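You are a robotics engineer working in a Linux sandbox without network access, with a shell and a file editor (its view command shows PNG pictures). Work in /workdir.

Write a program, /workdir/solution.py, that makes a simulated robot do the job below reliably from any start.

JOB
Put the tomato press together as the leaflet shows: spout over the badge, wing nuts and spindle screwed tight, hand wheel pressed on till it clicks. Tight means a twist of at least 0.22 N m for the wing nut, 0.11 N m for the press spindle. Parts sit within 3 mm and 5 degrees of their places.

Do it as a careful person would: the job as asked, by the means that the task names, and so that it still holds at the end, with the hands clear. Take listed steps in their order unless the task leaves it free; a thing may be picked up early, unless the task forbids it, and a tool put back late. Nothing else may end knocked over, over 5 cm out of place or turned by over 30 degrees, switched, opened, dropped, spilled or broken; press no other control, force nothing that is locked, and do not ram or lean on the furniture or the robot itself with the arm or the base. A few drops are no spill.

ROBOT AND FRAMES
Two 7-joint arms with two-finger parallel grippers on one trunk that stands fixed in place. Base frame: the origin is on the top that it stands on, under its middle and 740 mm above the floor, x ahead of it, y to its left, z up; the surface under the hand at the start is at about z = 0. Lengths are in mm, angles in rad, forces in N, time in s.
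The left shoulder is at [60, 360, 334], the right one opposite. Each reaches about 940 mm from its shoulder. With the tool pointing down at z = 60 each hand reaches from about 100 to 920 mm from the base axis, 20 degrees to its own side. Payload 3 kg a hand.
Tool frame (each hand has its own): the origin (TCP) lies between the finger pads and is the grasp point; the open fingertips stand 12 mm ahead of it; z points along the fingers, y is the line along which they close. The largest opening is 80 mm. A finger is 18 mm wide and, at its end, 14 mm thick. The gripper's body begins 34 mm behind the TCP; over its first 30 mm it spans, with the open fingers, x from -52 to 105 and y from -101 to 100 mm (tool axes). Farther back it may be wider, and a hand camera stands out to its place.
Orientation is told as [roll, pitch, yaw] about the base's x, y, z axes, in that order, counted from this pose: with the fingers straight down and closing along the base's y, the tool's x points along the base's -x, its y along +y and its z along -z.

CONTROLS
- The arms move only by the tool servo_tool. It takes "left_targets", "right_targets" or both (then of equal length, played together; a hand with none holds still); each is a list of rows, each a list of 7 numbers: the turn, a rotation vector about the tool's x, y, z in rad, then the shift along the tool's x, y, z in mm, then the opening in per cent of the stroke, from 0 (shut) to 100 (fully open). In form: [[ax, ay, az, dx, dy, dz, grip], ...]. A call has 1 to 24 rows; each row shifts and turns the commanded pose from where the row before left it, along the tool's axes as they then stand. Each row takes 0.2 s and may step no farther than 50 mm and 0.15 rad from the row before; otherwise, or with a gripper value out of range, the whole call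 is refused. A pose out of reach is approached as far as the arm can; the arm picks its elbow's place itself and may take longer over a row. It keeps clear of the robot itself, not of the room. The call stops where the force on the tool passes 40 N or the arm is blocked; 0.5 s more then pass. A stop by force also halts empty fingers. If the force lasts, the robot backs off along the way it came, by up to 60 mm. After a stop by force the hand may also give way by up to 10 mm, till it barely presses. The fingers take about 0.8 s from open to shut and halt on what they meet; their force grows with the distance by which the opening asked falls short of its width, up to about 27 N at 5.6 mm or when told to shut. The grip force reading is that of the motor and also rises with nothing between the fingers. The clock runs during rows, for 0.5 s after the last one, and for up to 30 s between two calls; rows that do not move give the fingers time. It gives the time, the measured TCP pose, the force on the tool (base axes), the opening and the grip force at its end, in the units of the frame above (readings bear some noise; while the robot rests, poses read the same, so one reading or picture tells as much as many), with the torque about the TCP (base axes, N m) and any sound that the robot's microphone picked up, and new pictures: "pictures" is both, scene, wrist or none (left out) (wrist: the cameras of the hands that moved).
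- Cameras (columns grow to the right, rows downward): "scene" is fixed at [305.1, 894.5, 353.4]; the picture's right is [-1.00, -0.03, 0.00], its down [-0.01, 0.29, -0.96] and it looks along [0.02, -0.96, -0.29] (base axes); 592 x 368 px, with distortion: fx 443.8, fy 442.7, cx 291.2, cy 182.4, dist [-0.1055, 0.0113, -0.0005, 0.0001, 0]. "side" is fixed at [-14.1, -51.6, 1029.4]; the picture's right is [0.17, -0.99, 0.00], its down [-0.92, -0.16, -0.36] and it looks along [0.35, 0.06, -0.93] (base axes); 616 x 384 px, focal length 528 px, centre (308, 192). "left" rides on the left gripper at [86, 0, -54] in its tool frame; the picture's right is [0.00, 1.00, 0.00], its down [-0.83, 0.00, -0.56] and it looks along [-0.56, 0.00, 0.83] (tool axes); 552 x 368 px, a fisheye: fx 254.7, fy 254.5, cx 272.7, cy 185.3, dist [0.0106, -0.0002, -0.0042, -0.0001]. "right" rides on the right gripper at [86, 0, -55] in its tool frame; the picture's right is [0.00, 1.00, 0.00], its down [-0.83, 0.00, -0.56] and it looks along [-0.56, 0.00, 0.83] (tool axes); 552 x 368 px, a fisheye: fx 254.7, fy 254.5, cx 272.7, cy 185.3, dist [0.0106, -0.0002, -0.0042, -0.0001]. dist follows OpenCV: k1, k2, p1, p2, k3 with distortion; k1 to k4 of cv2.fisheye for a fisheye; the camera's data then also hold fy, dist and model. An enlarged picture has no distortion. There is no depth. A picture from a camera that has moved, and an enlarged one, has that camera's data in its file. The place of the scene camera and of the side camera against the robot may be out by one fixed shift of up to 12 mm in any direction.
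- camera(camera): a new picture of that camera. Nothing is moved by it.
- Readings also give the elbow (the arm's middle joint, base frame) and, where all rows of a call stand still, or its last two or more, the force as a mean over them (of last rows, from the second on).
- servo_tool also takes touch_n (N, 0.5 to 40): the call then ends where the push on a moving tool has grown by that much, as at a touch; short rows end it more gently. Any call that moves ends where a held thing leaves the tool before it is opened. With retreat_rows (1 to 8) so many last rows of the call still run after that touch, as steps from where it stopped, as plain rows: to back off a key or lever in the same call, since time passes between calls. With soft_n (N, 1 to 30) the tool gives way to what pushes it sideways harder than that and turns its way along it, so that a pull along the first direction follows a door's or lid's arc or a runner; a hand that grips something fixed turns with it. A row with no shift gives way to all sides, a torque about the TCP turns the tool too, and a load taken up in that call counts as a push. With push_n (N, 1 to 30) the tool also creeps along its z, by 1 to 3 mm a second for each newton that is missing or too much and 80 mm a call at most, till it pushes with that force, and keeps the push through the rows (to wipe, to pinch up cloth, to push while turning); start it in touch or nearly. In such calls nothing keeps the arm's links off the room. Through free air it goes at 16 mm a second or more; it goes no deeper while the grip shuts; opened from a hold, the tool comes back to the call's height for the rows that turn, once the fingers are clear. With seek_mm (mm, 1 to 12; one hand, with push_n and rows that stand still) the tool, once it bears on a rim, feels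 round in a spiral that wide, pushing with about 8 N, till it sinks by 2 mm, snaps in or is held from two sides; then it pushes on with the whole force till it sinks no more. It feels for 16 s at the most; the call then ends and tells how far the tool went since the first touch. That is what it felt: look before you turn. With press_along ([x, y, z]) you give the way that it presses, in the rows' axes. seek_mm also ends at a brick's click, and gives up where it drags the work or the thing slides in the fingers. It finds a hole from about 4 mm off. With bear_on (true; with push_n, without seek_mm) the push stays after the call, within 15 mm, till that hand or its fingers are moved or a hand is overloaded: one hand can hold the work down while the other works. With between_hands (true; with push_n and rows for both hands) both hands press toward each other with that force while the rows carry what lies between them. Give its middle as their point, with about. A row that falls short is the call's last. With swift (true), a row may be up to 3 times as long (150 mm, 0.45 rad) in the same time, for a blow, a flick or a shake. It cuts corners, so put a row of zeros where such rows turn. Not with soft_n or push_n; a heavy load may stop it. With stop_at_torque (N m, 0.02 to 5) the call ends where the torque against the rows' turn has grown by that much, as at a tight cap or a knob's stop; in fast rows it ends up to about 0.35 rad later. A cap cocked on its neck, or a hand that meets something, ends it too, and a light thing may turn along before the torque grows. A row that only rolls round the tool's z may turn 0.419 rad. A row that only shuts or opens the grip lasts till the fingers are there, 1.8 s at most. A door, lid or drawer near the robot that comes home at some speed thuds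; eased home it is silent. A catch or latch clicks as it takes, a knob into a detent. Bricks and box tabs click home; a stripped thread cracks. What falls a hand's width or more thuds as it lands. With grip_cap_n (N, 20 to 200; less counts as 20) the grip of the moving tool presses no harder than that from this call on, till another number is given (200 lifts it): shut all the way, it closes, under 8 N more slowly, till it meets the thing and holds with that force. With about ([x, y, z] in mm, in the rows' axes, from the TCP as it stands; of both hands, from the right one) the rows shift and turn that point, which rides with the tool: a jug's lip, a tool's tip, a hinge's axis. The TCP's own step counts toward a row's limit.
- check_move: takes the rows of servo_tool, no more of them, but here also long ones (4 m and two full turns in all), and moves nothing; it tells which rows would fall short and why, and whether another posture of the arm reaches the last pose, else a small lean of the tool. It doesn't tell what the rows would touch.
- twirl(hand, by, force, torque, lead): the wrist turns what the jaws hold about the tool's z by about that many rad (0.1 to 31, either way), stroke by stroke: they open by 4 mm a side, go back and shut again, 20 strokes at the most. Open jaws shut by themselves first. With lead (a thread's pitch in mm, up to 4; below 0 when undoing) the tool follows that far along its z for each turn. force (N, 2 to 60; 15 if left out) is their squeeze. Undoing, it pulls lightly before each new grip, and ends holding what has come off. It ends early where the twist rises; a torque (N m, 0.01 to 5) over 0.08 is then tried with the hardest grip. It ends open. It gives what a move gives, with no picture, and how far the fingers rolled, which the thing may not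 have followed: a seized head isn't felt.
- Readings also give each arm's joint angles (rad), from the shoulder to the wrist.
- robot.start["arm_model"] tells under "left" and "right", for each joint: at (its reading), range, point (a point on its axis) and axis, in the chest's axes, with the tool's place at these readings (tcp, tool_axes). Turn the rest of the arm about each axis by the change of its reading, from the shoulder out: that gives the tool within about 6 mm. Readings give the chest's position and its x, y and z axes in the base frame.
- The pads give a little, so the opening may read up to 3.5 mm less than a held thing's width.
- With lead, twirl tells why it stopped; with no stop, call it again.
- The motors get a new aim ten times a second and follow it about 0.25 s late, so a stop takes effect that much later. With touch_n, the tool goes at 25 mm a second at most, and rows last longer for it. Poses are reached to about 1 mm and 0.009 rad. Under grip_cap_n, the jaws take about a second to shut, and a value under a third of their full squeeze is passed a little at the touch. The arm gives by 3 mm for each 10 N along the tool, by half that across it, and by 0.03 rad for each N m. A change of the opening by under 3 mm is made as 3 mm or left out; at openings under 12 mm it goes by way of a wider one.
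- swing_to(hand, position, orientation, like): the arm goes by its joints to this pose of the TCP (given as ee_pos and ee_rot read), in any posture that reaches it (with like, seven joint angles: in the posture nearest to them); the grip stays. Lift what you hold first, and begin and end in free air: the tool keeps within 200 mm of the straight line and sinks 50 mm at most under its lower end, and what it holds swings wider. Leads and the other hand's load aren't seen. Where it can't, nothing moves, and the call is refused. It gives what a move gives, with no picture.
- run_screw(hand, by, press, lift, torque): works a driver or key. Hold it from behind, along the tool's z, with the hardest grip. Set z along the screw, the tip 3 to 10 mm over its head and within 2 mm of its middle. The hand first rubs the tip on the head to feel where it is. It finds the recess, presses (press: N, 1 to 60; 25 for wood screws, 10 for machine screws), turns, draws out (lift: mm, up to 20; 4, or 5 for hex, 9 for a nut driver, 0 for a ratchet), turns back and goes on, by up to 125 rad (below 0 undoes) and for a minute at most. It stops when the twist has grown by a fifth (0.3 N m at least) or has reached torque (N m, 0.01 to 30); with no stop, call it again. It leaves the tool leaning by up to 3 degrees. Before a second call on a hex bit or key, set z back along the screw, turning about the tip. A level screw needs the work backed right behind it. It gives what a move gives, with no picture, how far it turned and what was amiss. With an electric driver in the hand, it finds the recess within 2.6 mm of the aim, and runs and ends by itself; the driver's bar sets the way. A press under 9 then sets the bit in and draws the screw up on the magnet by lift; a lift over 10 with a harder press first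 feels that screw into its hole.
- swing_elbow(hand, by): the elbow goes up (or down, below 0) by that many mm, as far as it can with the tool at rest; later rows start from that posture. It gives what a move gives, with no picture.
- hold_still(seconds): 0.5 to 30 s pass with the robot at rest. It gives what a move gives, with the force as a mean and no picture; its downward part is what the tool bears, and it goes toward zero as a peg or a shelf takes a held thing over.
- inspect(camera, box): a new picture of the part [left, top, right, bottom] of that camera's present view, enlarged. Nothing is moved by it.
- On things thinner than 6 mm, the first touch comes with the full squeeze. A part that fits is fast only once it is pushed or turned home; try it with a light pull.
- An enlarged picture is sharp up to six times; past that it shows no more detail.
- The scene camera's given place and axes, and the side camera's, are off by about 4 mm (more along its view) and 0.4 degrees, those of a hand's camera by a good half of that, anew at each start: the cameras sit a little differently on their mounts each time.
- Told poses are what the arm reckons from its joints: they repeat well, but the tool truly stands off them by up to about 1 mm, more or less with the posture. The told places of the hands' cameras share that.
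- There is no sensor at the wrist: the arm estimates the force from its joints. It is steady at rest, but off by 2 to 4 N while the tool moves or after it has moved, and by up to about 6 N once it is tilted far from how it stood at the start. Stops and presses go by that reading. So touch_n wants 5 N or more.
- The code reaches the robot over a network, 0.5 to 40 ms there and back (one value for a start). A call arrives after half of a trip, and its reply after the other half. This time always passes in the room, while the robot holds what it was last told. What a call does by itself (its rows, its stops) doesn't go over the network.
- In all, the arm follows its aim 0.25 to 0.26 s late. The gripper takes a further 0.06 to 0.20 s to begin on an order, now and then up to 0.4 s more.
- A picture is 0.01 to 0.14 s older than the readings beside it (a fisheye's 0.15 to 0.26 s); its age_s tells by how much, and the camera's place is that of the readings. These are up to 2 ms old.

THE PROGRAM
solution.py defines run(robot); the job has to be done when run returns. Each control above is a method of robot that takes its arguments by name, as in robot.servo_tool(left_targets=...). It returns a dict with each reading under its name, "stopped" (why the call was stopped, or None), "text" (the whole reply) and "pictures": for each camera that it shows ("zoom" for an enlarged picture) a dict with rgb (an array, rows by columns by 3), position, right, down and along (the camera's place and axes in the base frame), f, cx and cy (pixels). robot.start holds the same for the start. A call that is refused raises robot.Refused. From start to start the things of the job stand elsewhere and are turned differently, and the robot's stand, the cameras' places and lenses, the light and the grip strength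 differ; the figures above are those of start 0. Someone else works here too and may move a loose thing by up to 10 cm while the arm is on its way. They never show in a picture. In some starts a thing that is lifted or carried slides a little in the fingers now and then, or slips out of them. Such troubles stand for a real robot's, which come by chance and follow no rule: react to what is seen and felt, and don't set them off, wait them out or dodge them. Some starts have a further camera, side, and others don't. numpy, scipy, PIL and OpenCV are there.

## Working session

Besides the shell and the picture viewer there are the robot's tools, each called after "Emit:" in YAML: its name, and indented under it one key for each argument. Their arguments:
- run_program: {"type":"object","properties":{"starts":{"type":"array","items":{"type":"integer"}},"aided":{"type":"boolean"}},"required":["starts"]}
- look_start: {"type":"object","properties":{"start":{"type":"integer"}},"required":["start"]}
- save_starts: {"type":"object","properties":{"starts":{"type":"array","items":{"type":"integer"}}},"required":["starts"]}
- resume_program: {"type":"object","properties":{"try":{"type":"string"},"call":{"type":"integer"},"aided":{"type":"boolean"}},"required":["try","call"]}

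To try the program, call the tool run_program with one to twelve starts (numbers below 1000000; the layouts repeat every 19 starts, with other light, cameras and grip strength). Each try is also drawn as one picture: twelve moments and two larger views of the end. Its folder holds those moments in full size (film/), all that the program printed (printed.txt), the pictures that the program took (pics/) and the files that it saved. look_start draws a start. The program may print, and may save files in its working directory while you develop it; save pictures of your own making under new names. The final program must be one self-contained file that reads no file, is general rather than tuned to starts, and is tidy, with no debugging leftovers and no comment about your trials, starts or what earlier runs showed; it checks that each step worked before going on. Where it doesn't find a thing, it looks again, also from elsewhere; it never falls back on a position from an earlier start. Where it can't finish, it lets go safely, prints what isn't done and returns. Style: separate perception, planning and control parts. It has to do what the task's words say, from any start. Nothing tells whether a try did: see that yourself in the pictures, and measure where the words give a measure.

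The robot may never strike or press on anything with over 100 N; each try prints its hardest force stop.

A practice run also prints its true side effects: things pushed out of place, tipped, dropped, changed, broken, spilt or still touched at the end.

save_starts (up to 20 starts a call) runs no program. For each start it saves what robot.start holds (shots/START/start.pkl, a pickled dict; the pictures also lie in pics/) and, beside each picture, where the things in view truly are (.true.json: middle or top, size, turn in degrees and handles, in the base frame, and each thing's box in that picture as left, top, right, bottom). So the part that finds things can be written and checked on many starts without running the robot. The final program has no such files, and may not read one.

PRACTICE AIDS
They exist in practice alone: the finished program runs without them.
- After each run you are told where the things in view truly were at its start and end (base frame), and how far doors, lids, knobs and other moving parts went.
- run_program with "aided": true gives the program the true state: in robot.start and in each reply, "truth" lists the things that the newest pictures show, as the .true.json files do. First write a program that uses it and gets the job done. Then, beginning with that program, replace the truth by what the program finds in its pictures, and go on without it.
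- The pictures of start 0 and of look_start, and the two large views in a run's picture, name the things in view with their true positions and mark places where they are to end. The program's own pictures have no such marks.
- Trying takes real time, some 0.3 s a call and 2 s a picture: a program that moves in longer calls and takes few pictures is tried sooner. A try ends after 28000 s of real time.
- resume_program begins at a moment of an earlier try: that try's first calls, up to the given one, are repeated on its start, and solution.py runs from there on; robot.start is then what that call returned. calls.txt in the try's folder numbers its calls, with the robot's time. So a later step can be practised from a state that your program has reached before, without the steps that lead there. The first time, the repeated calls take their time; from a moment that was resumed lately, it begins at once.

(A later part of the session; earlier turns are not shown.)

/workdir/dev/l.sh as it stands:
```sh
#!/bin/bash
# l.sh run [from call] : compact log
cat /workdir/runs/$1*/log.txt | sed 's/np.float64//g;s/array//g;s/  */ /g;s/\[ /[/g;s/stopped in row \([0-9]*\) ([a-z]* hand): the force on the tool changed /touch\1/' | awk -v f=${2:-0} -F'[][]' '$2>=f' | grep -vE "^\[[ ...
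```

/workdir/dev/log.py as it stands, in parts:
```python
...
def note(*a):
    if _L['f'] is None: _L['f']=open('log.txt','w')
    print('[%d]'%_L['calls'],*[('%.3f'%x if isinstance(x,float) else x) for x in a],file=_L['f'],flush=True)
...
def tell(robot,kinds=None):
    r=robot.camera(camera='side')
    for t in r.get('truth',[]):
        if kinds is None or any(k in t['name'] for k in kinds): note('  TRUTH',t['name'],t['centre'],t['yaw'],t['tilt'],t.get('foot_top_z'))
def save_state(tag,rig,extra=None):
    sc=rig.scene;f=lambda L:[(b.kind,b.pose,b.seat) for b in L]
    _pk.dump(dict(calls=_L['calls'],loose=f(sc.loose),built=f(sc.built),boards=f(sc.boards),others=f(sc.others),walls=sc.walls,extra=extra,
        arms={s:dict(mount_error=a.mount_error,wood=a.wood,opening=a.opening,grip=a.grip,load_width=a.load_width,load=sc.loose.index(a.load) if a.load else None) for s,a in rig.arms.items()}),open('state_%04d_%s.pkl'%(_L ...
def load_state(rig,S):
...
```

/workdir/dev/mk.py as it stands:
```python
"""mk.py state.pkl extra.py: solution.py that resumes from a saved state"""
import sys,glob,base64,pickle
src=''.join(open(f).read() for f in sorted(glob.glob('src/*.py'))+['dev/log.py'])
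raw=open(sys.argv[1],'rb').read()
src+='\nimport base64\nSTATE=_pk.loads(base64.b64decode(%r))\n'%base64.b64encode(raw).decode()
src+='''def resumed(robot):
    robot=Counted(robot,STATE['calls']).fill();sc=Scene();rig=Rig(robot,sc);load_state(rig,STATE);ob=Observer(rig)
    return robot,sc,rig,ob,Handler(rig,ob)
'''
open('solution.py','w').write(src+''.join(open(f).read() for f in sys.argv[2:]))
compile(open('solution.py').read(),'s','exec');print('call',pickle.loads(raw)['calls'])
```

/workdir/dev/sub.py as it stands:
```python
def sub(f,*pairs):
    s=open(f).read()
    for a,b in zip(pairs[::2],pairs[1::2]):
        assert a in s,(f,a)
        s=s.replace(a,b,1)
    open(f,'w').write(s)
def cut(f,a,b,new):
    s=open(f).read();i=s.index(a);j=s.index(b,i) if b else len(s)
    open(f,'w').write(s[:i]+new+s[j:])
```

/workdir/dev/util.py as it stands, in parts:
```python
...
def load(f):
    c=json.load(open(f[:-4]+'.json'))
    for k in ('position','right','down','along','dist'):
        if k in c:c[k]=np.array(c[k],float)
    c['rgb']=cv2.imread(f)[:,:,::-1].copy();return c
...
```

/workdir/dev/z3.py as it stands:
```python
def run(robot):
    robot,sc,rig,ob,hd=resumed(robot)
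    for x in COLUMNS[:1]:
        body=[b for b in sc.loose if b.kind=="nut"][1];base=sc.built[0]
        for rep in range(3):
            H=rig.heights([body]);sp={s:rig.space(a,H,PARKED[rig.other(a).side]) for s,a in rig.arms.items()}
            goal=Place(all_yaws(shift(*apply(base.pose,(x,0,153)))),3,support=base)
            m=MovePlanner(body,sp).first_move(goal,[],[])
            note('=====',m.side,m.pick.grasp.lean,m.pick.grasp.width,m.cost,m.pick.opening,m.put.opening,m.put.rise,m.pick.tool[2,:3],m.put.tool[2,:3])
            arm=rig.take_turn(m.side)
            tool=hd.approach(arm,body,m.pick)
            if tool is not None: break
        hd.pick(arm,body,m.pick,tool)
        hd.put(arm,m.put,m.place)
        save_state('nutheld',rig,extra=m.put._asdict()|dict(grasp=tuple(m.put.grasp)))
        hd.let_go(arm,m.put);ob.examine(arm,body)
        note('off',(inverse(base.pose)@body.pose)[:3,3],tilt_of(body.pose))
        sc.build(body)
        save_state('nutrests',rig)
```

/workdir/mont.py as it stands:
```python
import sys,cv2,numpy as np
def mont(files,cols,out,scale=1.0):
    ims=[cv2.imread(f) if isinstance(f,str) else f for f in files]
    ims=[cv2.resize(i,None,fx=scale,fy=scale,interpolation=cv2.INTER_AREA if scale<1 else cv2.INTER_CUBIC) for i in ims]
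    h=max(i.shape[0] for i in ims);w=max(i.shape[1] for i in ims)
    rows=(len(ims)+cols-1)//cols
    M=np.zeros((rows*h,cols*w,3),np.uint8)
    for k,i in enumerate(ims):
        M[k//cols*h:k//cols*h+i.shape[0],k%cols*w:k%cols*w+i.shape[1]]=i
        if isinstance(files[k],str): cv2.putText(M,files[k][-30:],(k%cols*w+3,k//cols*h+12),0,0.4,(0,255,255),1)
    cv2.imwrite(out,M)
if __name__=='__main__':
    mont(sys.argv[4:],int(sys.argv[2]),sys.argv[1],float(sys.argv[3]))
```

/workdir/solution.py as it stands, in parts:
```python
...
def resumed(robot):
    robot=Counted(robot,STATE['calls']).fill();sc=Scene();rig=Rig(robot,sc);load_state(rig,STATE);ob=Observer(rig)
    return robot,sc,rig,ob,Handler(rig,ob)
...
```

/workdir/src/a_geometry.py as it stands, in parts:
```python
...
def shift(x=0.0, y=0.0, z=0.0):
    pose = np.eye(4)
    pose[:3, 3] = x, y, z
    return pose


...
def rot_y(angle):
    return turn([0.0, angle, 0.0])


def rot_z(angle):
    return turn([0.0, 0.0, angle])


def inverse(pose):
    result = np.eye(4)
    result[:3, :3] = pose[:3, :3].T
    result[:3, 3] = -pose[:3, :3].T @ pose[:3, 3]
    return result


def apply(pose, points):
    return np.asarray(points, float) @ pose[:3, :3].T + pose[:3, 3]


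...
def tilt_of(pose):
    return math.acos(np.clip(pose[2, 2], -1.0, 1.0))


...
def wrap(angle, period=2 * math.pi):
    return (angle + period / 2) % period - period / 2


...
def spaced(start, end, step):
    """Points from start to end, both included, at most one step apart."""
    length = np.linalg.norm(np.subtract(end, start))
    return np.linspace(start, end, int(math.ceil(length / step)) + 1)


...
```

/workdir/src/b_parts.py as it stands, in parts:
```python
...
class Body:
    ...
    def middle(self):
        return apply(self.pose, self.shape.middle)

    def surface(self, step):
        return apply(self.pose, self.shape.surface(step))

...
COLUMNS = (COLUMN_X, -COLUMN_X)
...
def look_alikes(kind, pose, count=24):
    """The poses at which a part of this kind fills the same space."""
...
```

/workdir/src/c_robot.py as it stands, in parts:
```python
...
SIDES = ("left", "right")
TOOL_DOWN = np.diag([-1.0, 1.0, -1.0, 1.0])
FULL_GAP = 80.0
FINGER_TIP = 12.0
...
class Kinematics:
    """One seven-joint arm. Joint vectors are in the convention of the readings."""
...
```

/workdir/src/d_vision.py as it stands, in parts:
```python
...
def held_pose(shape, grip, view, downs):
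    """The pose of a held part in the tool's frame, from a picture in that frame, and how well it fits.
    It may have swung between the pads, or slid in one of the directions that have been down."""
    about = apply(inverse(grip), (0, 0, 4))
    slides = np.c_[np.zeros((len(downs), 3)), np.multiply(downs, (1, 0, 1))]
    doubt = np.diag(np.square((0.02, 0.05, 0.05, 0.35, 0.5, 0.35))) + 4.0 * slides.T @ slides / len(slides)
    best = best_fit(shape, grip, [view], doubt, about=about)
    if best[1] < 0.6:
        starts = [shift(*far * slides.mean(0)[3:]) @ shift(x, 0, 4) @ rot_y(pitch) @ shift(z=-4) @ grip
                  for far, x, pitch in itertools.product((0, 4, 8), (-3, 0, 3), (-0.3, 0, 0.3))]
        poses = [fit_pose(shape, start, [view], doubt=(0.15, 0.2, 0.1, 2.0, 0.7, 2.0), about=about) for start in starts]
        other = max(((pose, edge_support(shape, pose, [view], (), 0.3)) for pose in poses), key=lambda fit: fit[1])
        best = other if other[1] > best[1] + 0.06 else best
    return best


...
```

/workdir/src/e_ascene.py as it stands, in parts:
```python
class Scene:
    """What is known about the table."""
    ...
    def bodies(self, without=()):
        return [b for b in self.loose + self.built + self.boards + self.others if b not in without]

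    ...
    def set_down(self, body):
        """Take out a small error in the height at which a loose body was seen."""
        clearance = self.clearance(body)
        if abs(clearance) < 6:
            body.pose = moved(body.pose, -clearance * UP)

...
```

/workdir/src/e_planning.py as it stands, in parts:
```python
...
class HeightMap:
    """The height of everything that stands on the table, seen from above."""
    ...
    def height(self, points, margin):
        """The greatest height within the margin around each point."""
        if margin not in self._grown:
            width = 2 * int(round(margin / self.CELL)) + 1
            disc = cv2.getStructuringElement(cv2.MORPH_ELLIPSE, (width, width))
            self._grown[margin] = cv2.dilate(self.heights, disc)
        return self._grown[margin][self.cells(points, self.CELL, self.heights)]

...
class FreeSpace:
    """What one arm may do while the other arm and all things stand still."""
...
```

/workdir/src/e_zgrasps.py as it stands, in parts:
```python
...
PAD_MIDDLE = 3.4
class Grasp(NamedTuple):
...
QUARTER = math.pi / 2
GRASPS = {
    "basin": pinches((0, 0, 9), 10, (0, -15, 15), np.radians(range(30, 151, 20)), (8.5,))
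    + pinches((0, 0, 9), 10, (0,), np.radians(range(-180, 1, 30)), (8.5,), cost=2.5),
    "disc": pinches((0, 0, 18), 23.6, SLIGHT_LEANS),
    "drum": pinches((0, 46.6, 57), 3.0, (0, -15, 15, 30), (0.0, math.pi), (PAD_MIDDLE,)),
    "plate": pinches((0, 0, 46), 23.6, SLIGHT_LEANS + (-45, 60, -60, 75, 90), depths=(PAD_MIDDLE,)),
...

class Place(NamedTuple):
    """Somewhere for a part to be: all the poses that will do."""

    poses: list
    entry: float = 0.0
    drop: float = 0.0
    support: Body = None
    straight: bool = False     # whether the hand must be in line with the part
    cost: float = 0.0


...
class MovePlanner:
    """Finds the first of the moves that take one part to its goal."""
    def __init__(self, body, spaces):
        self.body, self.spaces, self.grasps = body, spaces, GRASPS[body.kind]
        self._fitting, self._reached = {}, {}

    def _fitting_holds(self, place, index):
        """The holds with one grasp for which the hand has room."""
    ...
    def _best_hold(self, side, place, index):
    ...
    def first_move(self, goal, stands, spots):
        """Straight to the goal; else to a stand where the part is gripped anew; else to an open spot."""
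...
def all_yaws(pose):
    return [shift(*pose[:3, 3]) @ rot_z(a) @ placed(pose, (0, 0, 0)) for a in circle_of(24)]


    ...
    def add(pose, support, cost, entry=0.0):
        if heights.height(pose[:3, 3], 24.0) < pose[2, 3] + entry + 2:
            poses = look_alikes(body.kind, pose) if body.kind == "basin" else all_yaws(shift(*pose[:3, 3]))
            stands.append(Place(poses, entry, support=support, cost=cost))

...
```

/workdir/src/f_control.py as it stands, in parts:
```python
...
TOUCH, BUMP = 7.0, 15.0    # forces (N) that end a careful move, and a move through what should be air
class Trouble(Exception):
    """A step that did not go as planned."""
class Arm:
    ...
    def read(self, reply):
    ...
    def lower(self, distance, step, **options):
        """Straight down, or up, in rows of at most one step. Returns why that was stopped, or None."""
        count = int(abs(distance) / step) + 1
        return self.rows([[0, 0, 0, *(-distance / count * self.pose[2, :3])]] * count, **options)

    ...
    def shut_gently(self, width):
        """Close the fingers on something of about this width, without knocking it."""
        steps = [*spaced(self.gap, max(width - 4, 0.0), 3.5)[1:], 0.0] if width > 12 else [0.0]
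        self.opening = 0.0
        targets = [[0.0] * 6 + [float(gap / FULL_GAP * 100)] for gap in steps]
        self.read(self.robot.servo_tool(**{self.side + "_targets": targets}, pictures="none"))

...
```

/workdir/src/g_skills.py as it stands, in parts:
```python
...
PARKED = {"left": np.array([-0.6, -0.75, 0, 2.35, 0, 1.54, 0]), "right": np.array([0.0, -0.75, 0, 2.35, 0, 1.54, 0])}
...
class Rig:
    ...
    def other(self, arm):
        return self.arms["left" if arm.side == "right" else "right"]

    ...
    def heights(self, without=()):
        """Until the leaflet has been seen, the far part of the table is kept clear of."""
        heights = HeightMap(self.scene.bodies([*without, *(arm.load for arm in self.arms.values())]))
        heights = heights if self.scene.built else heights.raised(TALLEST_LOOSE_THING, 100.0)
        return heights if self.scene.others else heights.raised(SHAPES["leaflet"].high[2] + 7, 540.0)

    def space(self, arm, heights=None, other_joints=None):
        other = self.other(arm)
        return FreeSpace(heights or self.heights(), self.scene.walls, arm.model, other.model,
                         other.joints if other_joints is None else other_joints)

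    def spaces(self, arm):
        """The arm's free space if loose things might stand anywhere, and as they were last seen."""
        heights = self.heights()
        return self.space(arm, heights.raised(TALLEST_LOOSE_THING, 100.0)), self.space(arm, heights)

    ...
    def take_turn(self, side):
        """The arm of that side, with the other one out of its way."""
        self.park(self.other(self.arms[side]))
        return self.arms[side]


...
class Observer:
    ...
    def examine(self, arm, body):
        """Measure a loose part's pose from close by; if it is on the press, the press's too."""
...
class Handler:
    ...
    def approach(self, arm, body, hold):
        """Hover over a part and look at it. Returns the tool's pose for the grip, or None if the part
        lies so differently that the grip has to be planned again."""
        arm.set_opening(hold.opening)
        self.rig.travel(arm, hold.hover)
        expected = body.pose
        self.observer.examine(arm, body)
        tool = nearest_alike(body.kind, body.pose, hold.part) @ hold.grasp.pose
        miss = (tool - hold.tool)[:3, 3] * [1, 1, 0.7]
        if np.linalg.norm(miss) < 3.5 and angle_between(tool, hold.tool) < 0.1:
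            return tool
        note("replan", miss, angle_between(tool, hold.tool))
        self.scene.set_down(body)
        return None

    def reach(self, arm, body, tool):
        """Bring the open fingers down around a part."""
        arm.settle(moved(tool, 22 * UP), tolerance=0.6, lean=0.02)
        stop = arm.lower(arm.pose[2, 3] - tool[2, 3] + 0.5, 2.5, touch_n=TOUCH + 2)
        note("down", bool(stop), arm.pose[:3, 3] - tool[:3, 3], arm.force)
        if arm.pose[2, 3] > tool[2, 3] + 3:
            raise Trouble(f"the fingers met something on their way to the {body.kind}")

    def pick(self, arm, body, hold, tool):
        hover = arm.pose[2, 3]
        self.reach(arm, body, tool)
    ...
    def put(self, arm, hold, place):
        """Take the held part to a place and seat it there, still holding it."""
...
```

View /workdir/v/a.jpg

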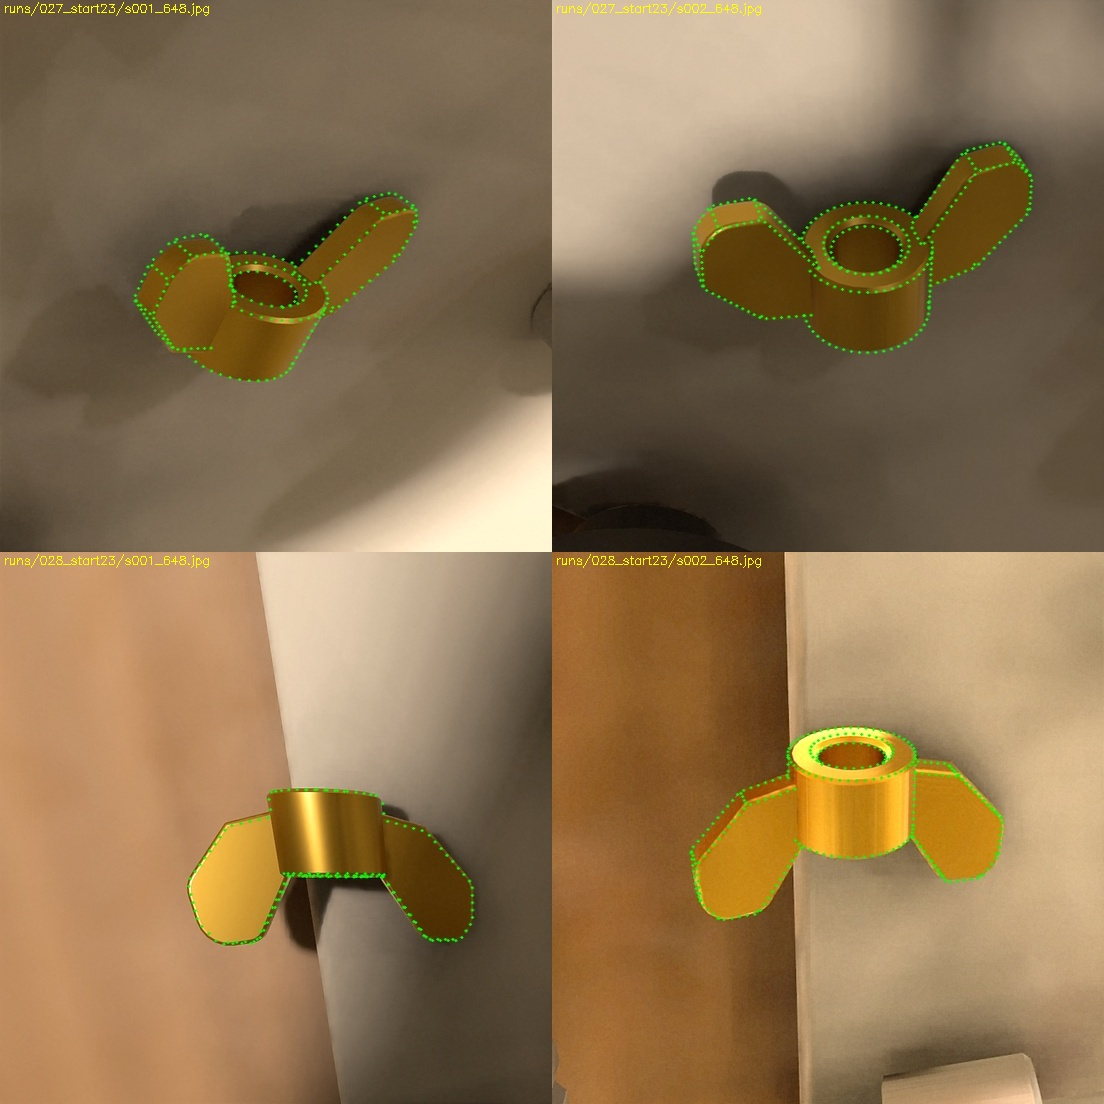

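```bash
cd /workdir
python3 - <<'E'
exec(open('dev/sub.py').read())
sub('src/e_zgrasps.py','''class Place(NamedTuple):''','''def pad_contacts(points, spots):
    """Where the pads meet a part's points (tool axes) if the TCP is at each of the spots (x, z):
    the y of both pads, how far inside its pad the worse contact lies, and how skew the two contacts are."""
    x, z = points[:, 0] - spots[:, :1], points[:, 2] - spots[:, 1:]
    inside = np.minimum(8.8 - np.abs(x), np.minimum(11.2 - z, z + 5.3))
    swept, recess = (np.abs(x) < 10.5) & (z < 13), np.maximum(0, -0.5 * (z + 6))
    ends, margins, spans = [], [], []
    for side in (-1, 1):
        reach = np.where(swept, side * points[:, 1] - recess, -1e3)
        touching = reach > reach.max(1, keepdims=True) - 0.3
        ends.append(side * reach.max(1))
        margins.append(np.where(touching & swept, inside, -9).max(1))
        spans.append([[np.where(touching, sign * v, -1e3).max(1) for v in (x, z)] for sign in (-1, 1)])
    apart = np.maximum(0, -np.minimum(np.add(spans[0][0], spans[1][1]), np.add(spans[0][1], spans[1][0])))
    return *ends, np.minimum(*margins), np.hypot(*apart) / np.maximum(ends[1] - ends[0], 1.0)


def improvised_grasps(body, heights):
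    """Grips that close level on a part as it happens to lie."""
    reach, grasps = body.shape.reach, []
    points = body.surface(1.2 if reach < 30 else 2.5).astype(np.float32)
    low, high = points[:, 2].min(), points[:, 2].max()
    yaws = [math.atan2(y, x) + a for x, y, _ in body.pose[:3, :3].T if math.hypot(x, y) > 0.5 for a in (0, QUARTER)]
    yaws = [a for k, a in enumerate(yaws) if all(abs(wrap(a - b, math.pi)) > 0.15 for b in yaws[:k])]
    for yaw, pitch in itertools.product(yaws, np.radians((0, -15, 15, -30, 30, -45, 45))):
        ground = shift(*body.middle[:2]) @ rot_z(yaw)
        frame = ground @ rot_y(pitch) @ TOOL_DOWN
        across = min(reach / 2, 40.0)
        spots = apply(inverse(frame) @ ground, [(u, 0, h) for u in np.linspace(-across, across, 11) - 7 * -math.sin(pitch)
                                                for h in spaced(max(low + 9, high - 22), max(high, low + 18), 0.9)])
        first, second, margin, skew = pad_contacts(apply(inverse(frame), points).astype(np.float32), spots[:, ::2].astype(np.float32))
        spots[:, 1], widths = (first + second) / 2, second - first
        off_middle = np.linalg.norm((apply(frame, spots + (0, 0, PAD_MIDDLE)) - body.middle)[:, :2], axis=1)
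        costs = 1.0 + 0.6 * abs(pitch) + 0.9 * np.maximum(0, 4.5 - margin) + 4 * skew + 0.06 * off_middle
        valid = np.flatnonzero((margin > 1.0) & (skew < 0.3) & (widths > 2.5) & (widths < FULL_GAP - 8))
        kept = []
        for k in valid[np.argsort(costs[valid])]:
            tool = frame @ shift(*spots[k])
            tips = apply(tool, [(x, side * (widths[k] / 2 + y), FINGER_TIP)
                                for x in (-9, 0, 9) for y in (0, 6, 12, 18) for side in (-1, 1)])
            if (tips[:, 2] > heights.height(tips, 1.5) + 0.8).all() and all(np.linalg.norm(spots[k] - s) > 3 for s in kept):
                kept.append(spots[k])
                grasps += [Grasp(inverse(body.pose) @ tool @ rot_z(a), widths[k], math.nan, costs[k]) for a in (0, math.pi)]
                if len(kept) == 2:
                    break
    return grasps


class Place(NamedTuple):''',
'''        self.body, self.spaces, self.grasps = body, spaces, GRASPS[body.kind]
''','''        self.body, self.spaces, self.grasps = body, spaces, GRASPS[body.kind]
        if tilt_of(body.pose) > 0.05:
            self.grasps = self.grasps + improvised_grasps(body, spaces["left"].heights)
''')
sub('src/e_zgrasps.py',"- 7 * -math.sin(pitch)","+ 5 * math.sin(pitch)")
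E
cat > dev/p3.py <<'E'
exec(open('/workdir/dev/vis.py').read());exec(open('/workdir/dev/log.py').read().split('def note')[0]);exec('def load_state'+open('/workdir/dev/log.py').read().split('def load_state')[1])
class R: pass
def scene_of(f):
    r=R();r.scene=Scene();r.arms={};load_state(r,pickle.load(open(f,'rb')));return r.scene
if __name__=='__main__':
    sc=scene_of('runs/026_start23/state_0636_end.pkl');S=pickle.load(open('shots/4/start.pkl','rb'));K={s:Kinematics(s,S) for s in SIDES}
    nuts=[b for b in sc.loose if b.kind=='nut']
    for b,r in zip(nuts,('027','028')): b.pose=pickle.load(open(glob.glob(f'runs/{r}*/d*nut.pkl')[0],'rb'))[1][0][1];sc.set_down(b)
    for body in nuts:
        H=HeightMap(sc.bodies([body]));sp={s:FreeSpace(H,sc.walls,K[s],K[o],PARKED[o]) for s,o in zip(SIDES,SIDES[::-1])}
        t=time.time();G=improvised_grasps(body,H);print(len(G),time.time()-t)
        for g in G[::2]: T=body.pose@g.pose;print('  w%.1f c%.2f'%(g.width,g.cost),T[:3,2].round(2),(T[:3,3]-body.middle).round(1),'wing tip in tool',apply(inverse(g.pose),[(20.5,0,15),(-20.5,0,15)]).round(1).tolist())
        base=sc.built[0]
        for x in COLUMNS:
            t=time.time();goal=Place(all_yaws(shift(*apply(base.pose,(x,0,153)))),3,support=base)
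            m=MovePlanner(body,sp).first_move(goal,[],[]);print(m and (m.side,m.cost,m.pick.grasp.cost,m.pick.tool[:3,2],m.put.tool[:3,2]),time.time()-t)
E
python3 dev/p3.py
```

```text
54 0.0863802433013916
  w20.2 c2.30 [ 0.00 -0.00 -1.00] [-6.20 -6.00  5.50] wing tip in tool [[-11.0, -4.6, -0.2], [28.3, -4.6, 11.2]]
  w20.2 c2.30 [ 0.00 -0.00 -1.00] [-6.20 -6.00  9.10] wing tip in tool [[-11.0, -4.6, 3.4], [28.3, -4.6, 14.8]]
  w20.2 c2.63 [-0.19 -0.18 -0.97] [-5.30 -5.10  7.30] wing tip in tool [[-11.5, -4.6, 4.7], [29.5, -4.6, 5.6]]
  w20.2 c2.76 [-0.19 -0.18 -0.97] [-6.80 -6.60 10.00] wing tip in tool [[-8.7, -4.6, 6.8], [32.3, -4.6, 7.6]]
  w20.2 c2.12 [ 0.19  0.18 -0.97] [-7.20 -6.90  7.30] wing tip in tool [[-9.8, -4.6, -1.0], [25.2, -4.6, 20.3]]
  w20.2 c2.35 [ 0.19  0.18 -0.97] [-8.70 -8.40 10.00] wing tip in tool [[-8.5, -4.6, 2.2], [26.6, -4.6, 23.4]]
  w20.2 c2.61 [-0.36 -0.35 -0.87] [-4.40 -4.30  8.20] wing tip in tool [[-10.5, -4.6, 8.9], [29.3, -4.6, -0.8]]
  w20.2 c4.36 [-0.36 -0.35 -0.87] [-1.30 -1.30 10.00] wing tip in tool [[-13.3, -4.6, 12.7], [26.5, -4.6, 2.9]]
  w20.2 c1.75 [ 0.36  0.35 -0.87] [-6.50 -6.20  8.20] wing tip in tool [[-10.5, -4.6, -3.2], [17.9, -4.6, 26.4]]
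  w20.2 c2.01 [ 0.36  0.35 -0.87] [-9.60 -9.20  8.20] wing tip in tool [[-6.8, -4.6, -1.0], [21.6, -4.6, 28.6]]
  w20.2 c2.42 [-0.51 -0.49 -0.71] [-3.70 -3.50  8.20] wing tip in tool [[-8.5, -4.6, 12.1], [27.4, -4.6, -7.7]]
  w20.2 c4.49 [-0.51 -0.49 -0.71] [10.30  9.90  8.20] wing tip in tool [[-22.3, -4.6, 25.8], [13.6, -4.6, 6.1]]
  w20.2 c2.41 [ 0.51  0.49 -0.71] [-7.20 -6.90  8.20] wing tip in tool [[-8.6, -4.6, -5.1], [11.1, -4.6, 30.9]]
  w20.2 c3.79 [ 0.51  0.49 -0.71] [-10.30  -9.90   8.20] wing tip in tool [[-5.6, -4.6, -2.0], [14.2, -4.6, 33.9]]
  w40.7 c4.06 [ 0.00 -0.00 -1.00] [-0.00 -0.00  5.50] wing tip in tool [[4.6, -19.7, -0.2], [4.6, 19.7, 11.2]]
  w40.7 c4.30 [ 0.00 -0.00 -1.00] [-3.00  3.10  5.50] wing tip in tool [[0.3, -19.7, -0.2], [0.3, 19.7, 11.2]]
  w40.7 c4.53 [ 0.18 -0.19 -0.97] [-0.90  0.90  7.30] wing tip in tool [[3.6, -19.7, 0.7], [6.6, 19.7, 11.7]]
  w40.7 c4.81 [ 0.18 -0.19 -0.97] [ 2.10 -2.20  7.30] wing tip in tool [[7.8, -19.7, -0.4], [10.7, 19.7, 10.6]]
  w40.7 c4.92 [-0.18  0.19 -0.97] [-3.60  3.70  7.30] wing tip in tool [[-1.0, -19.7, 1.4], [-3.9, 19.7, 12.4]]
  w40.6 c5.10 [-0.18  0.19 -0.97] [-6.60  6.80  7.30] wing tip in tool [[-5.2, -19.7, 0.3], [-8.1, 19.7, 11.3]]
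  w40.7 c4.48 [ 0.35 -0.36 -0.87] [-1.70  1.80  8.20] wing tip in tool [[3.1, -19.7, 1.1], [8.8, 19.7, 11.0]]
  w40.7 c4.80 [-0.35  0.36 -0.87] [-2.80  2.90  8.20] wing tip in tool [[-0.7, -19.7, 2.5], [-6.4, 19.7, 12.4]]
  w40.6 c5.15 [-0.35  0.36 -0.87] [-5.80  5.90  8.20] wing tip in tool [[-4.5, -19.6, 0.3], [-10.2, 19.7, 10.2]]
  w40.7 c4.66 [ 0.49 -0.51 -0.71] [-2.50  2.50  8.20] wing tip in tool [[2.5, -19.7, 1.0], [10.6, 19.7, 9.1]]
  w40.7 c4.77 [ 0.49 -0.51 -0.71] [-5.40  5.70  8.20] wing tip in tool [[-0.5, -19.7, 4.1], [7.6, 19.7, 12.2]]
  w40.7 c4.71 [-0.49  0.51 -0.71] [-0.50  0.60  8.20] wing tip in tool [[0.9, -19.7, 4.5], [-7.2, 19.7, 12.6]]
  w40.6 c5.04 [-0.49  0.51 -0.71] [-3.60  3.70  8.20] wing tip in tool [[-2.1, -19.7, 1.4], [-10.2, 19.7, 9.5]]
('left', np.float64(6.298859940632514), np.float64(4.534672007540639), array([ 0.18, -0.19, -0.97]), array([-0.97,  0.02, -0.26])) 0.3968966007232666
('left', np.float64(5.891215638375286), np.float64(4.534672007540639), array([ 0.18, -0.19, -0.97]), array([-0.85, -0.47, -0.26])) 0.29860591888427734
36 0.07576751708984375
  w20.3 c2.40 [-0.00  0.00 -1.00] [-10.80   0.20   9.00] wing tip in tool [[-30.5, -4.6, 14.7], [8.8, -4.6, 3.1]]
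  w20.3 c2.40 [-0.00  0.00 -1.00] [-10.80   0.20   5.40] wing tip in tool [[-30.5, -4.6, 11.1], [8.8, -4.6, -0.5]]
  w20.3 c2.62 [-0.26  0.00 -0.97] [-7.30  0.10  9.00] wing tip in tool [[-29.9, -4.6, 7.2], [11.1, -4.6, 6.2]]
  w20.3 c2.62 [-0.50  0.01 -0.87] [-6.10  0.10  9.00] wing tip in tool [[-29.7, -4.6, -0.2], [10.1, -4.6, 9.5]]
  w20.3 c2.43 [-0.71  0.01 -0.71] [-5.10  0.10  8.10] wing tip in tool [[-27.3, -4.6, -7.7], [8.7, -4.6, 11.9]]
  w20.3 c4.79 [-0.71  0.01 -0.71] [-0.80  0.10  8.10] wing tip in tool [[-24.2, -4.7, -4.7], [11.8, -4.7, 14.9]]
  w40.6 c3.96 [-0.00  0.00 -1.00] [ 0.00 -0.00  5.40] wing tip in tool [[4.6, -19.7, 11.1], [4.6, 19.7, -0.5]]
  w40.6 c4.19 [-0.00  0.00 -1.00] [-0.00 -4.30  5.40] wing tip in tool [[0.3, -19.7, 11.1], [0.3, 19.7, -0.5]]
  w40.6 c4.45 [ 0.00  0.26 -0.97] [-0.00 -1.30  7.20] wing tip in tool [[6.5, -19.7, 11.6], [3.5, 19.7, 0.4]]
  w40.6 c4.75 [ 0.00  0.26 -0.97] [0.00 3.00 7.20] wing tip in tool [[10.7, -19.7, 10.5], [7.7, 19.7, -0.7]]
  w40.6 c4.91 [-0.00 -0.26 -0.97] [-0.10 -5.20  7.20] wing tip in tool [[-3.9, -19.7, 12.3], [-0.9, 19.7, 1.1]]
  w40.6 c4.43 [ 0.01  0.50 -0.87] [-0.00 -2.50  8.10] wing tip in tool [[8.7, -19.7, 10.9], [2.9, 19.7, 0.9]]
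  w40.6 c5.07 [ 0.01  0.50 -0.87] [-0.10 -6.80  8.10] wing tip in tool [[5.0, -19.7, 13.1], [-0.8, 19.7, 3.0]]
  w40.6 c4.79 [-0.01 -0.50 -0.87] [-0.00 -4.00  8.10] wing tip in tool [[-6.4, -19.7, 12.3], [-0.6, 19.7, 2.2]]
  w40.6 c4.71 [ 0.01  0.71 -0.71] [-0.00 -3.50  8.10] wing tip in tool [[10.5, -19.7, 9.0], [2.3, 19.7, 0.8]]
  w40.6 c4.79 [ 0.01  0.71 -0.71] [-0.10 -7.90  8.10] wing tip in tool [[7.5, -19.7, 12.1], [-0.7, 19.7, 3.9]]
  w40.6 c4.71 [-0.01 -0.71 -0.71] [-0.00 -0.80  8.10] wing tip in tool [[-7.1, -19.7, 12.5], [1.1, 19.7, 4.3]]
  w40.6 c5.01 [-0.01 -0.71 -0.71] [-0.10 -5.10  8.10] wing tip in tool [[-10.1, -19.7, 9.4], [-1.9, 19.6, 1.2]]
('left', np.float64(6.001427688612417), np.float64(3.9569759654998773), array([-0.00,  0.00, -1.00]), array([ 0.69,  0.72, -0.01])) 0.4595978260040283
('left', np.float64(5.184457730026493), np.float64(3.9569759654998773), array([-0.00,  0.00, -1.00]), array([-0.69, -0.72, -0.01])) 0.28415894508361816
```

```bash
cd /workdir && python3 - <<'E'
exec(open('dev/sub.py').read())
sub('src/e_zgrasps.py','+ 4 * skew','+ 6 * skew')
sub('src/d_vision.py','np.square((0.02, 0.05, 0.05, 0.35','np.square((0.05, 0.05, 0.05, 0.35')
sub('src/g_skills.py','''        expected = body.pose
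        self.observer.examine(arm, body)
''','''        self.observer.examine(arm, body)
        self.scene.set_down(body)
''','''        self.scene.set_down(body)
        return None
''','''        return None
''','''            raise Trouble(f"the fingers met something on their way to the {body.kind}")
''','''            raise Trouble(f"the fingers met something on their way to the {body.kind}")
        if stop:
            arm.lower(-0.8, 1.0)
''','''arm.pose[2, 3] - tool[2, 3] + 0.5, 2.5, touch_n=TOUCH + 2)''','''arm.pose[2, 3] - tool[2, 3] + 0.2, 2.0, touch_n=TOUCH + 1)''')
E
python3 dev/mk.py runs/026_start23/state_0636_end.pkl dev/z3.py
```

```text
call 636
```

Emit:
resume_program:
  try: "026_start23"
  call: 636
  aided: true

```text
start 23: the program ran to its end; ended at 914 s after 56 calls; force stops 0; side effects: none; picture: runs/029_start23/film.png
truly, at the start (base frame, mm): press base middle [297.0, 57.0, 78.0], turned -95.0 degrees; juice basin middle [401.0, 410.0, 21.0], turned -90.0 degrees; draining disc middle [257.0, 415.0, 19.0], turned -90.0 degrees; pierced drum middle [415.0, 255.0, 41.0], turned -90.0 degrees; pressing plate middle [270.0, 260.0, 40.0], turned -90.0 degrees; thrust button middle [205.0, -130.0, 12.0], turned 98.0 degrees; press crossbar middle [430.0, -200.0, 20.0], turned -90.0 degrees; column sleeve middle [360.0, -100.0, 63.0], turned -90.0 degrees; washer middle [270.0, -95.0, 18.0], turned -90.0 degrees; column sleeve middle [360.0, -155.0, 63.0], turned -90.0 degrees; washer middle [270.0, -145.0, 18.0], turned -90.0 degrees; wing nut middle [226.0, -172.0, 16.0], turned 0.0 degrees; wing nut middle [310.0, -250.0, 16.0], turned -136.0 degrees; press spindle middle [232.0, -210.0, 20.0], turned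 -165.0 degrees; hand wheel middle [337.0, -328.0, 22.0], turned -112.0 degrees; press leaflet middle [614.0, 76.0, 133.0], turned -95.0 degrees
truly, at the end (base frame, mm): press base middle [297.0, 57.0, 78.0], turned -95.0 degrees; juice basin middle [287.0, 57.0, 31.0], turned -95.0 degrees; pierced drum middle [300.0, 58.0, 55.0], turned -93.0 degrees; pressing plate middle [300.0, 58.0, 76.0], turned -138.0 degrees; thrust button middle [300.0, 58.0, 107.0], turned 123.0 degrees; press crossbar middle [298.0, 58.0, 140.0], turned -95.0 degrees; column sleeve middle [305.0, 140.0, 73.0], turned 155.0 degrees; washer middle [270.0, -94.0, 18.0], turned -74.0 degrees; column sleeve middle [290.0, -24.0, 73.0], turned 36.0 degrees; washer middle [291.0, -25.0, 146.0], turned -164.0 degrees; wing nut middle [291.0, -24.0, 165.0], turned 70.0 degrees; wing nut middle [312.0, -248.0, 16.0], turned -136.0 degrees; press spindle middle [235.0, -226.0, 20.0], turned -79.0 degrees; hand wheel middle [337.0, -328.0, 22.0], turned -112.0 degrees; white peg board middle [340.0, -200.0, 21.0], turned -90.0 degrees; press leaflet middle [614.0, 76.0, 133.0], turned -95.0 degrees
```

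```bash
cd /workdir && dev/l.sh 029 | grep -v "TRUTH [^w]\|TRUTH w[ah]" | cut -c1-170
```

```text
[638] ===== left nan 41.218155 2.696 53.218155 53.218155 0.000 [0.00 0.00 -1.00] [1.00 0.00 -0.09]
[639] TRUTH wing nut 228.000 -172.000 16.000 0.000 90
[639] TRUTH wing nut 312.000 -248.000 16.000 -136.000 90
[647] examine nut [227.80 -171.51 14.45] 1.600 moved [1.48 1.22 -2.37] 0.790
[647] replan [3.56 0.34 -0.91] 0.312
[647] ===== left nan 40.6678 6.662 52.6678 52.6678 0.000 [0.00 -0.00 -1.00] [1.00 0.01 0.03]
[657] examine nut [227.80 -171.78 14.93] 1.594 moved [0.00 -0.26 -0.96] 0.793
[659] settle 1 [-0.47 0.26 -0.02] 0.005
[660] down False [0.57 0.04 -0.88] [2.00 1.40 0.10]
[661] shut 38.900 [0.47 -0.06 -0.68] [1.90 1.60 0.30]
[662] TRUTH wing nut 228.000 -172.000 28.000 0.000 90
[663] TRUTH wing nut 228.000 -172.000 61.000 0.000 90
[665] grip nut 38.900 [-0.01 0.90 0.82] [-0.01 0.01 -0.01] 0.726
[666] TRUTH wing nut 228.000 -172.000 191.000 0.000 90
[667] TRUTH wing nut 290.000 3.000 264.000 86.000 76
[668] TRUTH wing nut 289.000 -25.000 258.000 118.000 2
[669] TRUTH wing nut 290.000 -25.000 208.000 118.000 2
[670] TRUTH wing nut 290.000 -24.000 208.000 118.000 2
[671] press [298.99 57.81 -1.89] -1.650 moved [2.01 0.22 -1.77] 0.746
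[671] support base [298.73 57.93 -1.69] moved [-0.26 0.12 0.20] 0.808
[673] grip nut 38.900 [-0.87 -0.17 -0.70] [-0.00 0.02 -0.00] 0.724
[674] TRUTH wing nut 292.000 -24.000 170.000 120.000 1
[675] TRUTH wing nut 291.000 -23.000 170.000 120.000 1
[678] TRUTH wing nut 292.000 -23.000 170.000 120.000 1
[679] settle 4 [-1.07 0.05 0.04] 0.005
[680] TRUTH wing nut 291.000 -23.000 167.000 120.000 1
[682] TRUTH wing nut 291.000 -24.000 165.000 70.000 0
[682] touch 5.559 [1.40 4.30 -0.90]
[683] touch 5.559 [1.60 4.20 -0.30]
[683] inserted [-0.04 0.04 2.55] [1.60 4.20 -0.30] [-0.08 0.06 -0.12]
[684] open 53.100 [1.50 4.30 -0.70]
[692] press [298.93 57.90 -0.03] -1.656 moved [0.20 -0.03 1.65] 0.673
[692] examine nut [291.59 -24.30 152.86] 3.142 moved [-0.35 -0.53 -8.86] 0.717
[692] off [82.52 -0.33 163.27] 3.142
```

```bash
cd /workdir && awk '$1>=678 && $1<=686' runs/029_start23/moves.txt | sed 's/  */ /g' | cut -c1-220; python3 mont.py v/a.jpg 3 0.8 runs/029_start23/s*_66[0-9].jpg runs/029_start23/s*_67?.jpg runs/029_start23/s*_692.jpg
```

```text
678 servo l 1 [289.40 -26.80 170.60] [3.11 1.57 0.80] [ 1.06 0.69 0.43 1.95 -1.07 2.09 -0.32] [ 1.30 4.20 -1.20] 38.9 
679 servo l 1 [288.30 -26.90 170.20] [3.10 1.57 0.79] [ 1.06 0.69 0.43 1.95 -1.07 2.09 -0.32] [ 0.80 4.10 -1.60] 38.9 
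680 servo l 4 [288.20 -26.60 167.20] [3.08 1.56 0.77] [ 1.06 0.70 0.42 1.95 -1.07 2.09 -0.31] [ 2.10 5.40 -1.00] 38.9 {'touch_n': 7.0} 
681 servo l 1 [288.20 -26.60 167.20] [3.09 1.56 0.78] [ 1.06 0.70 0.42 1.95 -1.07 2.09 -0.31] [ 2.10 5.40 -0.90] 38.9 {'touch_n': 7.0} 
682 servo l 8 [288.20 -26.70 165.20] [2.89 1.57 0.58] [ 1.06 0.70 0.42 1.95 -1.07 2.09 -0.31] [ 1.40 4.30 -0.90] 18.5 {'touch_n': 7.0} stopped in row 2 (left hand): the held thing left the tool; the comman 
683 servo l 6 [288.30 -26.70 165.20] [2.93 1.57 0.62] [ 1.06 0.70 0.42 1.95 -1.07 2.09 -0.31] [ 1.60 4.20 -0.30] 14.2 {'touch_n': 7.0} stopped in row 4 (left hand): the force on the tool changed by as much 
684 servo l 1 [288.30 -26.70 165.20] [2.93 1.57 0.62] [ 1.06 0.70 0.42 1.95 -1.07 2.09 -0.31] [ 1.50 4.30 -0.70] 53.1 
685 servo l 4 [288.30 -26.60 177.50] [2.91 1.57 0.60] [ 1.06 0.68 0.43 1.96 -1.07 2.10 -0.33] [-0.40 5.30 0.40] 53.1 
686 servo l 2 [288.10 -26.50 207.50] [3.00 1.57 0.69] [ 1.05 0.61 0.44 1.98 -1.07 2.11 -0.37] [2.00 6.90 0.10] 53.1 
```

View /workdir/v/a.jpg

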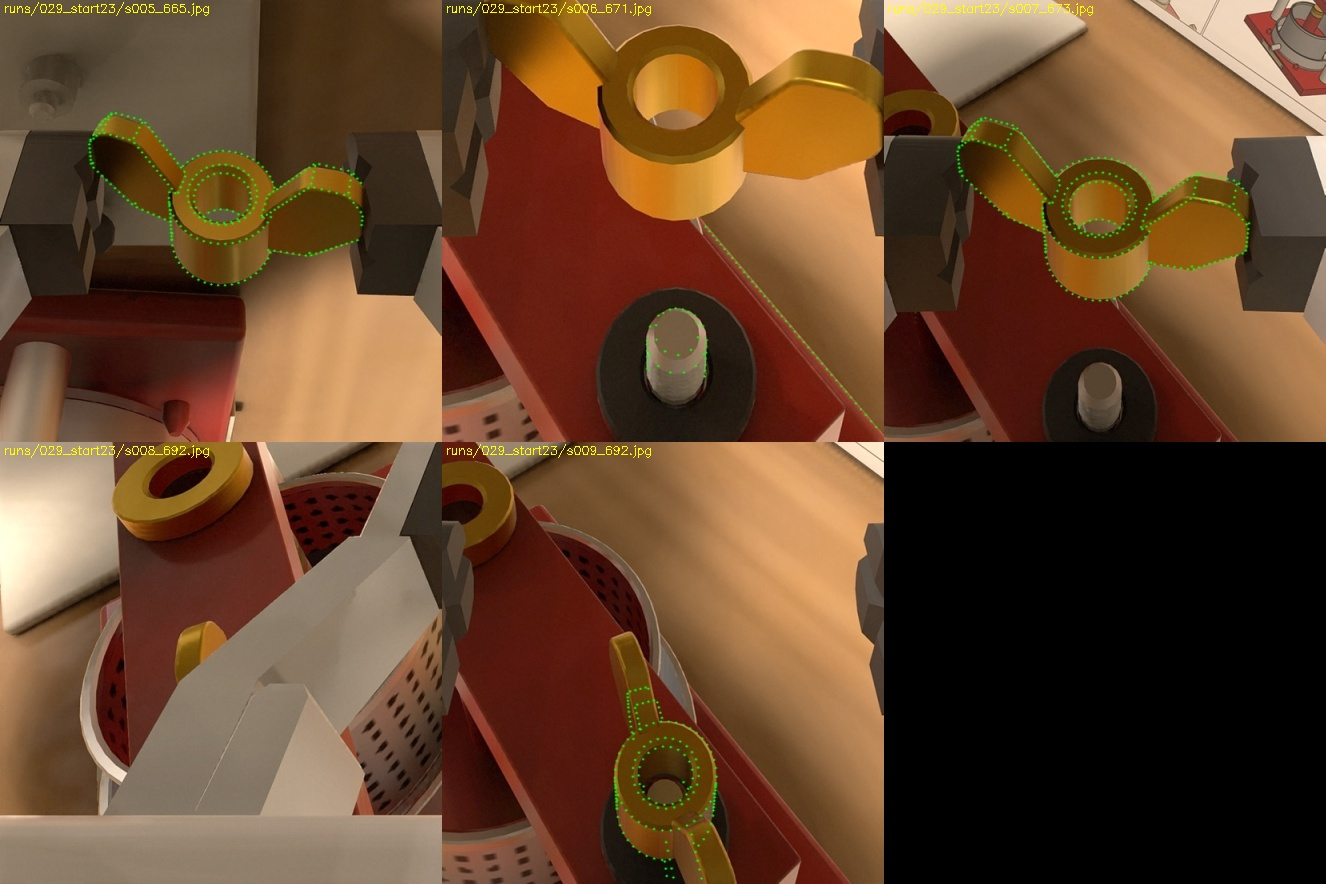

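```bash
cd /workdir && cat > dev/z4.py <<'E'
def brief(r): return ' | '.join(l for l in r['text'].split('\n') if not any(k in l for k in ('_ee_','joint','elbow','chest','truth','_finger','_ft_','_torque')))[:600]
def run(robot):
    robot,sc,rig,ob,hd=resumed(robot)
    body=sc.built.pop();sc.loose.append(body);base=sc.built[0]
    body.pose=shift(*apply(base.pose,(82,0,154.6)))@rot_z(math.radians(70))
    for rep in range(3):
        H=rig.heights([body]);sp={s:rig.space(a,H,PARKED[rig.other(a).side]) for s,a in rig.arms.items()}
        P=MovePlanner(body,sp);pl=Place(look_alikes('nut',body.pose),straight=True)
        holds=[(P._best_hold(s,pl,0),s) for s in SIDES];note([(h and (h.cost,h.joints),s) for h,s in holds])
        hold,side=min((x for x in holds if x[0]),key=lambda x:x[0].cost)
        arm=rig.take_turn(side)
        tool=hd.approach(arm,body,hold)
        if tool is not None: break
    hd.reach(arm,body,tool)
    save_state('around',rig,extra=side)
    arm.shut_gently(41.5);note('shut',arm.gap,arm.force,arm.joints)
    for by in (3.2,9.5,31,31):
        r=robot.twirl(hand=side,by=by,force=15,lead=1.25,torque=0.3);arm.read(r);note(brief(r),arm.pose[:3,3],arm.gap,arm.joints,arm.force,arm.torque)
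        tell(robot,['nut'])
        if r['stopped']: break
E
python3 dev/mk.py runs/029_start23/state_0692_nutrests.pkl dev/z4.py
```

```text
call 692
```

Emit:
resume_program:
  try: "029_start23"
  call: 692
  aided: true

```text
start 23: the program ran to its end; ended at 1109 s after 29 calls; force stops 0; side effects: none; picture: runs/030_start23/film.png
truly, at the start (base frame, mm): press base middle [297.0, 57.0, 78.0], turned -95.0 degrees; juice basin middle [401.0, 410.0, 21.0], turned -90.0 degrees; draining disc middle [257.0, 415.0, 19.0], turned -90.0 degrees; pierced drum middle [415.0, 255.0, 41.0], turned -90.0 degrees; pressing plate middle [270.0, 260.0, 40.0], turned -90.0 degrees; thrust button middle [205.0, -130.0, 12.0], turned 98.0 degrees; press crossbar middle [430.0, -200.0, 20.0], turned -90.0 degrees; column sleeve middle [360.0, -100.0, 63.0], turned -90.0 degrees; washer middle [270.0, -95.0, 18.0], turned -90.0 degrees; column sleeve middle [360.0, -155.0, 63.0], turned -90.0 degrees; washer middle [270.0, -145.0, 18.0], turned -90.0 degrees; wing nut middle [226.0, -172.0, 16.0], turned 0.0 degrees; wing nut middle [310.0, -250.0, 16.0], turned -136.0 degrees; press spindle middle [232.0, -210.0, 20.0], turned -165.0 degrees; hand wheel middle [337.0, -328.0, 22.0], turned -112.0 degrees; press leaflet middle [614.0, 76.0, 133.0], turned -95.0 degrees
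truly, at the end (base frame, mm): press base middle [297.0, 57.0, 78.0], turned -95.0 degrees; juice basin middle [287.0, 57.0, 31.0], turned -95.0 degrees; pierced drum middle [300.0, 57.0, 55.0], turned -93.0 degrees; pressing plate middle [300.0, 58.0, 76.0], turned -138.0 degrees; thrust button middle [300.0, 58.0, 107.0], turned 123.0 degrees; press crossbar middle [298.0, 58.0, 140.0], turned -95.0 degrees; column sleeve middle [305.0, 140.0, 73.0], turned 155.0 degrees; washer middle [270.0, -94.0, 18.0], turned -74.0 degrees; column sleeve middle [290.0, -24.0, 73.0], turned 36.0 degrees; washer middle [290.0, -25.0, 145.0], turned -164.0 degrees; wing nut middle [291.0, -24.0, 157.0], turned 51.0 degrees; wing nut middle [312.0, -248.0, 16.0], turned -136.0 degrees; press spindle middle [235.0, -226.0, 20.0], turned -79.0 degrees; hand wheel middle [337.0, -328.0, 22.0], turned -112.0 degrees; white peg board middle [340.0, -200.0, 21.0], turned -90.0 degrees; press leaflet middle [614.0, 76.0, 133.0], turned -95.0 degrees
```

```bash
cd /workdir && W=900 dev/l.sh 030 | grep -v "TRUTH [^w]\|TRUTH w[ah]\|nut .312"
```

```text
[694] [(((0.7411682820999898), ([1.30, -0.02, -0.27, 2.56, -0.01, 0.60, 0.68])), 'left'), (((0.6175154998420107), ([-0.31, -0.45, 1.36, 2.65, 0.70, 0.72, -2.33])), 'right')]
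[695] TRUTH wing nut 291.000 -24.000 165.000 70.000 0
[695] TRUTH wing nut 312.000 -248.000 16.000 -136.000 90
[701] swing off right [-0.17 -0.56 1.18 2.62 0.69 0.89 -2.33] [0.05 0.05 -0.05 0.01 -0.07 -0.04 0.05] [-0.06 -0.53 -0.17]
[707] press [297.73 54.89 0.51] -1.658 moved [-1.20 -3.01 0.54] 0.615
[707] examine nut [289.91 -26.40 163.61] 0.000 moved [-2.06 -2.62 -1.36] 0.752
[711] settle 3 [-0.49 -0.30 0.11] 0.003
[712] down False [-0.31 0.10 0.19] [-0.80 -1.70 0.20]
[713] shut 40.600 [-0.80 4.70 2.20] [-0.24 -0.38 1.29 2.67 0.60 0.68 -2.26]
[714] TRUTH wing nut 291.000 -24.000 164.000 -113.000 0
[714] t: 950.8 | left_mean force: [1.72, -0.78, 0.97] | right_mean force: [0.87, -2.01, 0.65] | stops so far: 1, the hardest at 40 N | fingers rolled: 3.194 | strokes: 2 [289.30 -24.80 171.80] 61.700 [-0.33 -0.51 1.39 2.65 0.76 0.76 0.83] [0.10 -1.70 0.30] [0.38 0.06 -0.18]
[715] TRUTH wing nut [291.0, -24.0, 164.0] -113.000 0 [154.0, 174.0]
[716] TRUTH wing nut 291.000 -24.000 162.000 62.000 0
[716] t: 992.7 | left_mean force: [1.11, 0.54, 0.94] | right_mean force: [0.0, -1.07, -0.78] | stops so far: 1, the hardest at 40 N | fingers rolled: 9.495 | strokes: 4 [290.10 -24.60 168.90] 61.700 [0.07 -0.18 0.94 2.69 0.28 0.59 1.24] [-0.20 -1.20 0.20] [0.28 0.07 -0.23]
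[717] TRUTH wing nut [291.0, -24.0, 162.0] 62.000 0 [152.0, 172.0]
[718] TRUTH wing nut 291.000 -24.000 159.000 -177.000 0
[718] t: 1058.5 | left_mean force: [0.48, 0.5, -0.64] | right_mean force: [-0.42, -1.2, -0.07] | stops so far: 1, the hardest at 40 N | fingers rolled: 16.755 | strokes: 6 [289.90 -24.60 163.10] 61.700 [-0.30 -0.34 1.34 2.66 0.59 0.66 2.08] [-0.80 -1.60 0.50] [0.37 -0.02 -0.17]
[719] TRUTH wing nut [291.0, -24.0, 159.0] -177.000 0 [149.0, 169.0]
[720] TRUTH wing nut 291.000 -24.000 157.000 51.000 0
[720] t: 1109.2 | left_mean force: [2.09, -0.5, -0.17] | right_mean force: [-0.67, -1.58, 0.51] | stops so far: 1, the hardest at 40 N | fingers rolled: 8.709 | strokes: 5 | stopped: the twist at the wrist rose to the torque asked for [289.80 -24.70 162.60] 62.400 [0.02 -0.17 0.99 2.69 0.30 0.57 1.26] [-0.60 -1.60 0.50] [0.35 -0.02 -0.13]
[721] TRUTH wing nut [291.0, -24.0, 157.0] 51.000 0 [147.0, 167.0]
```

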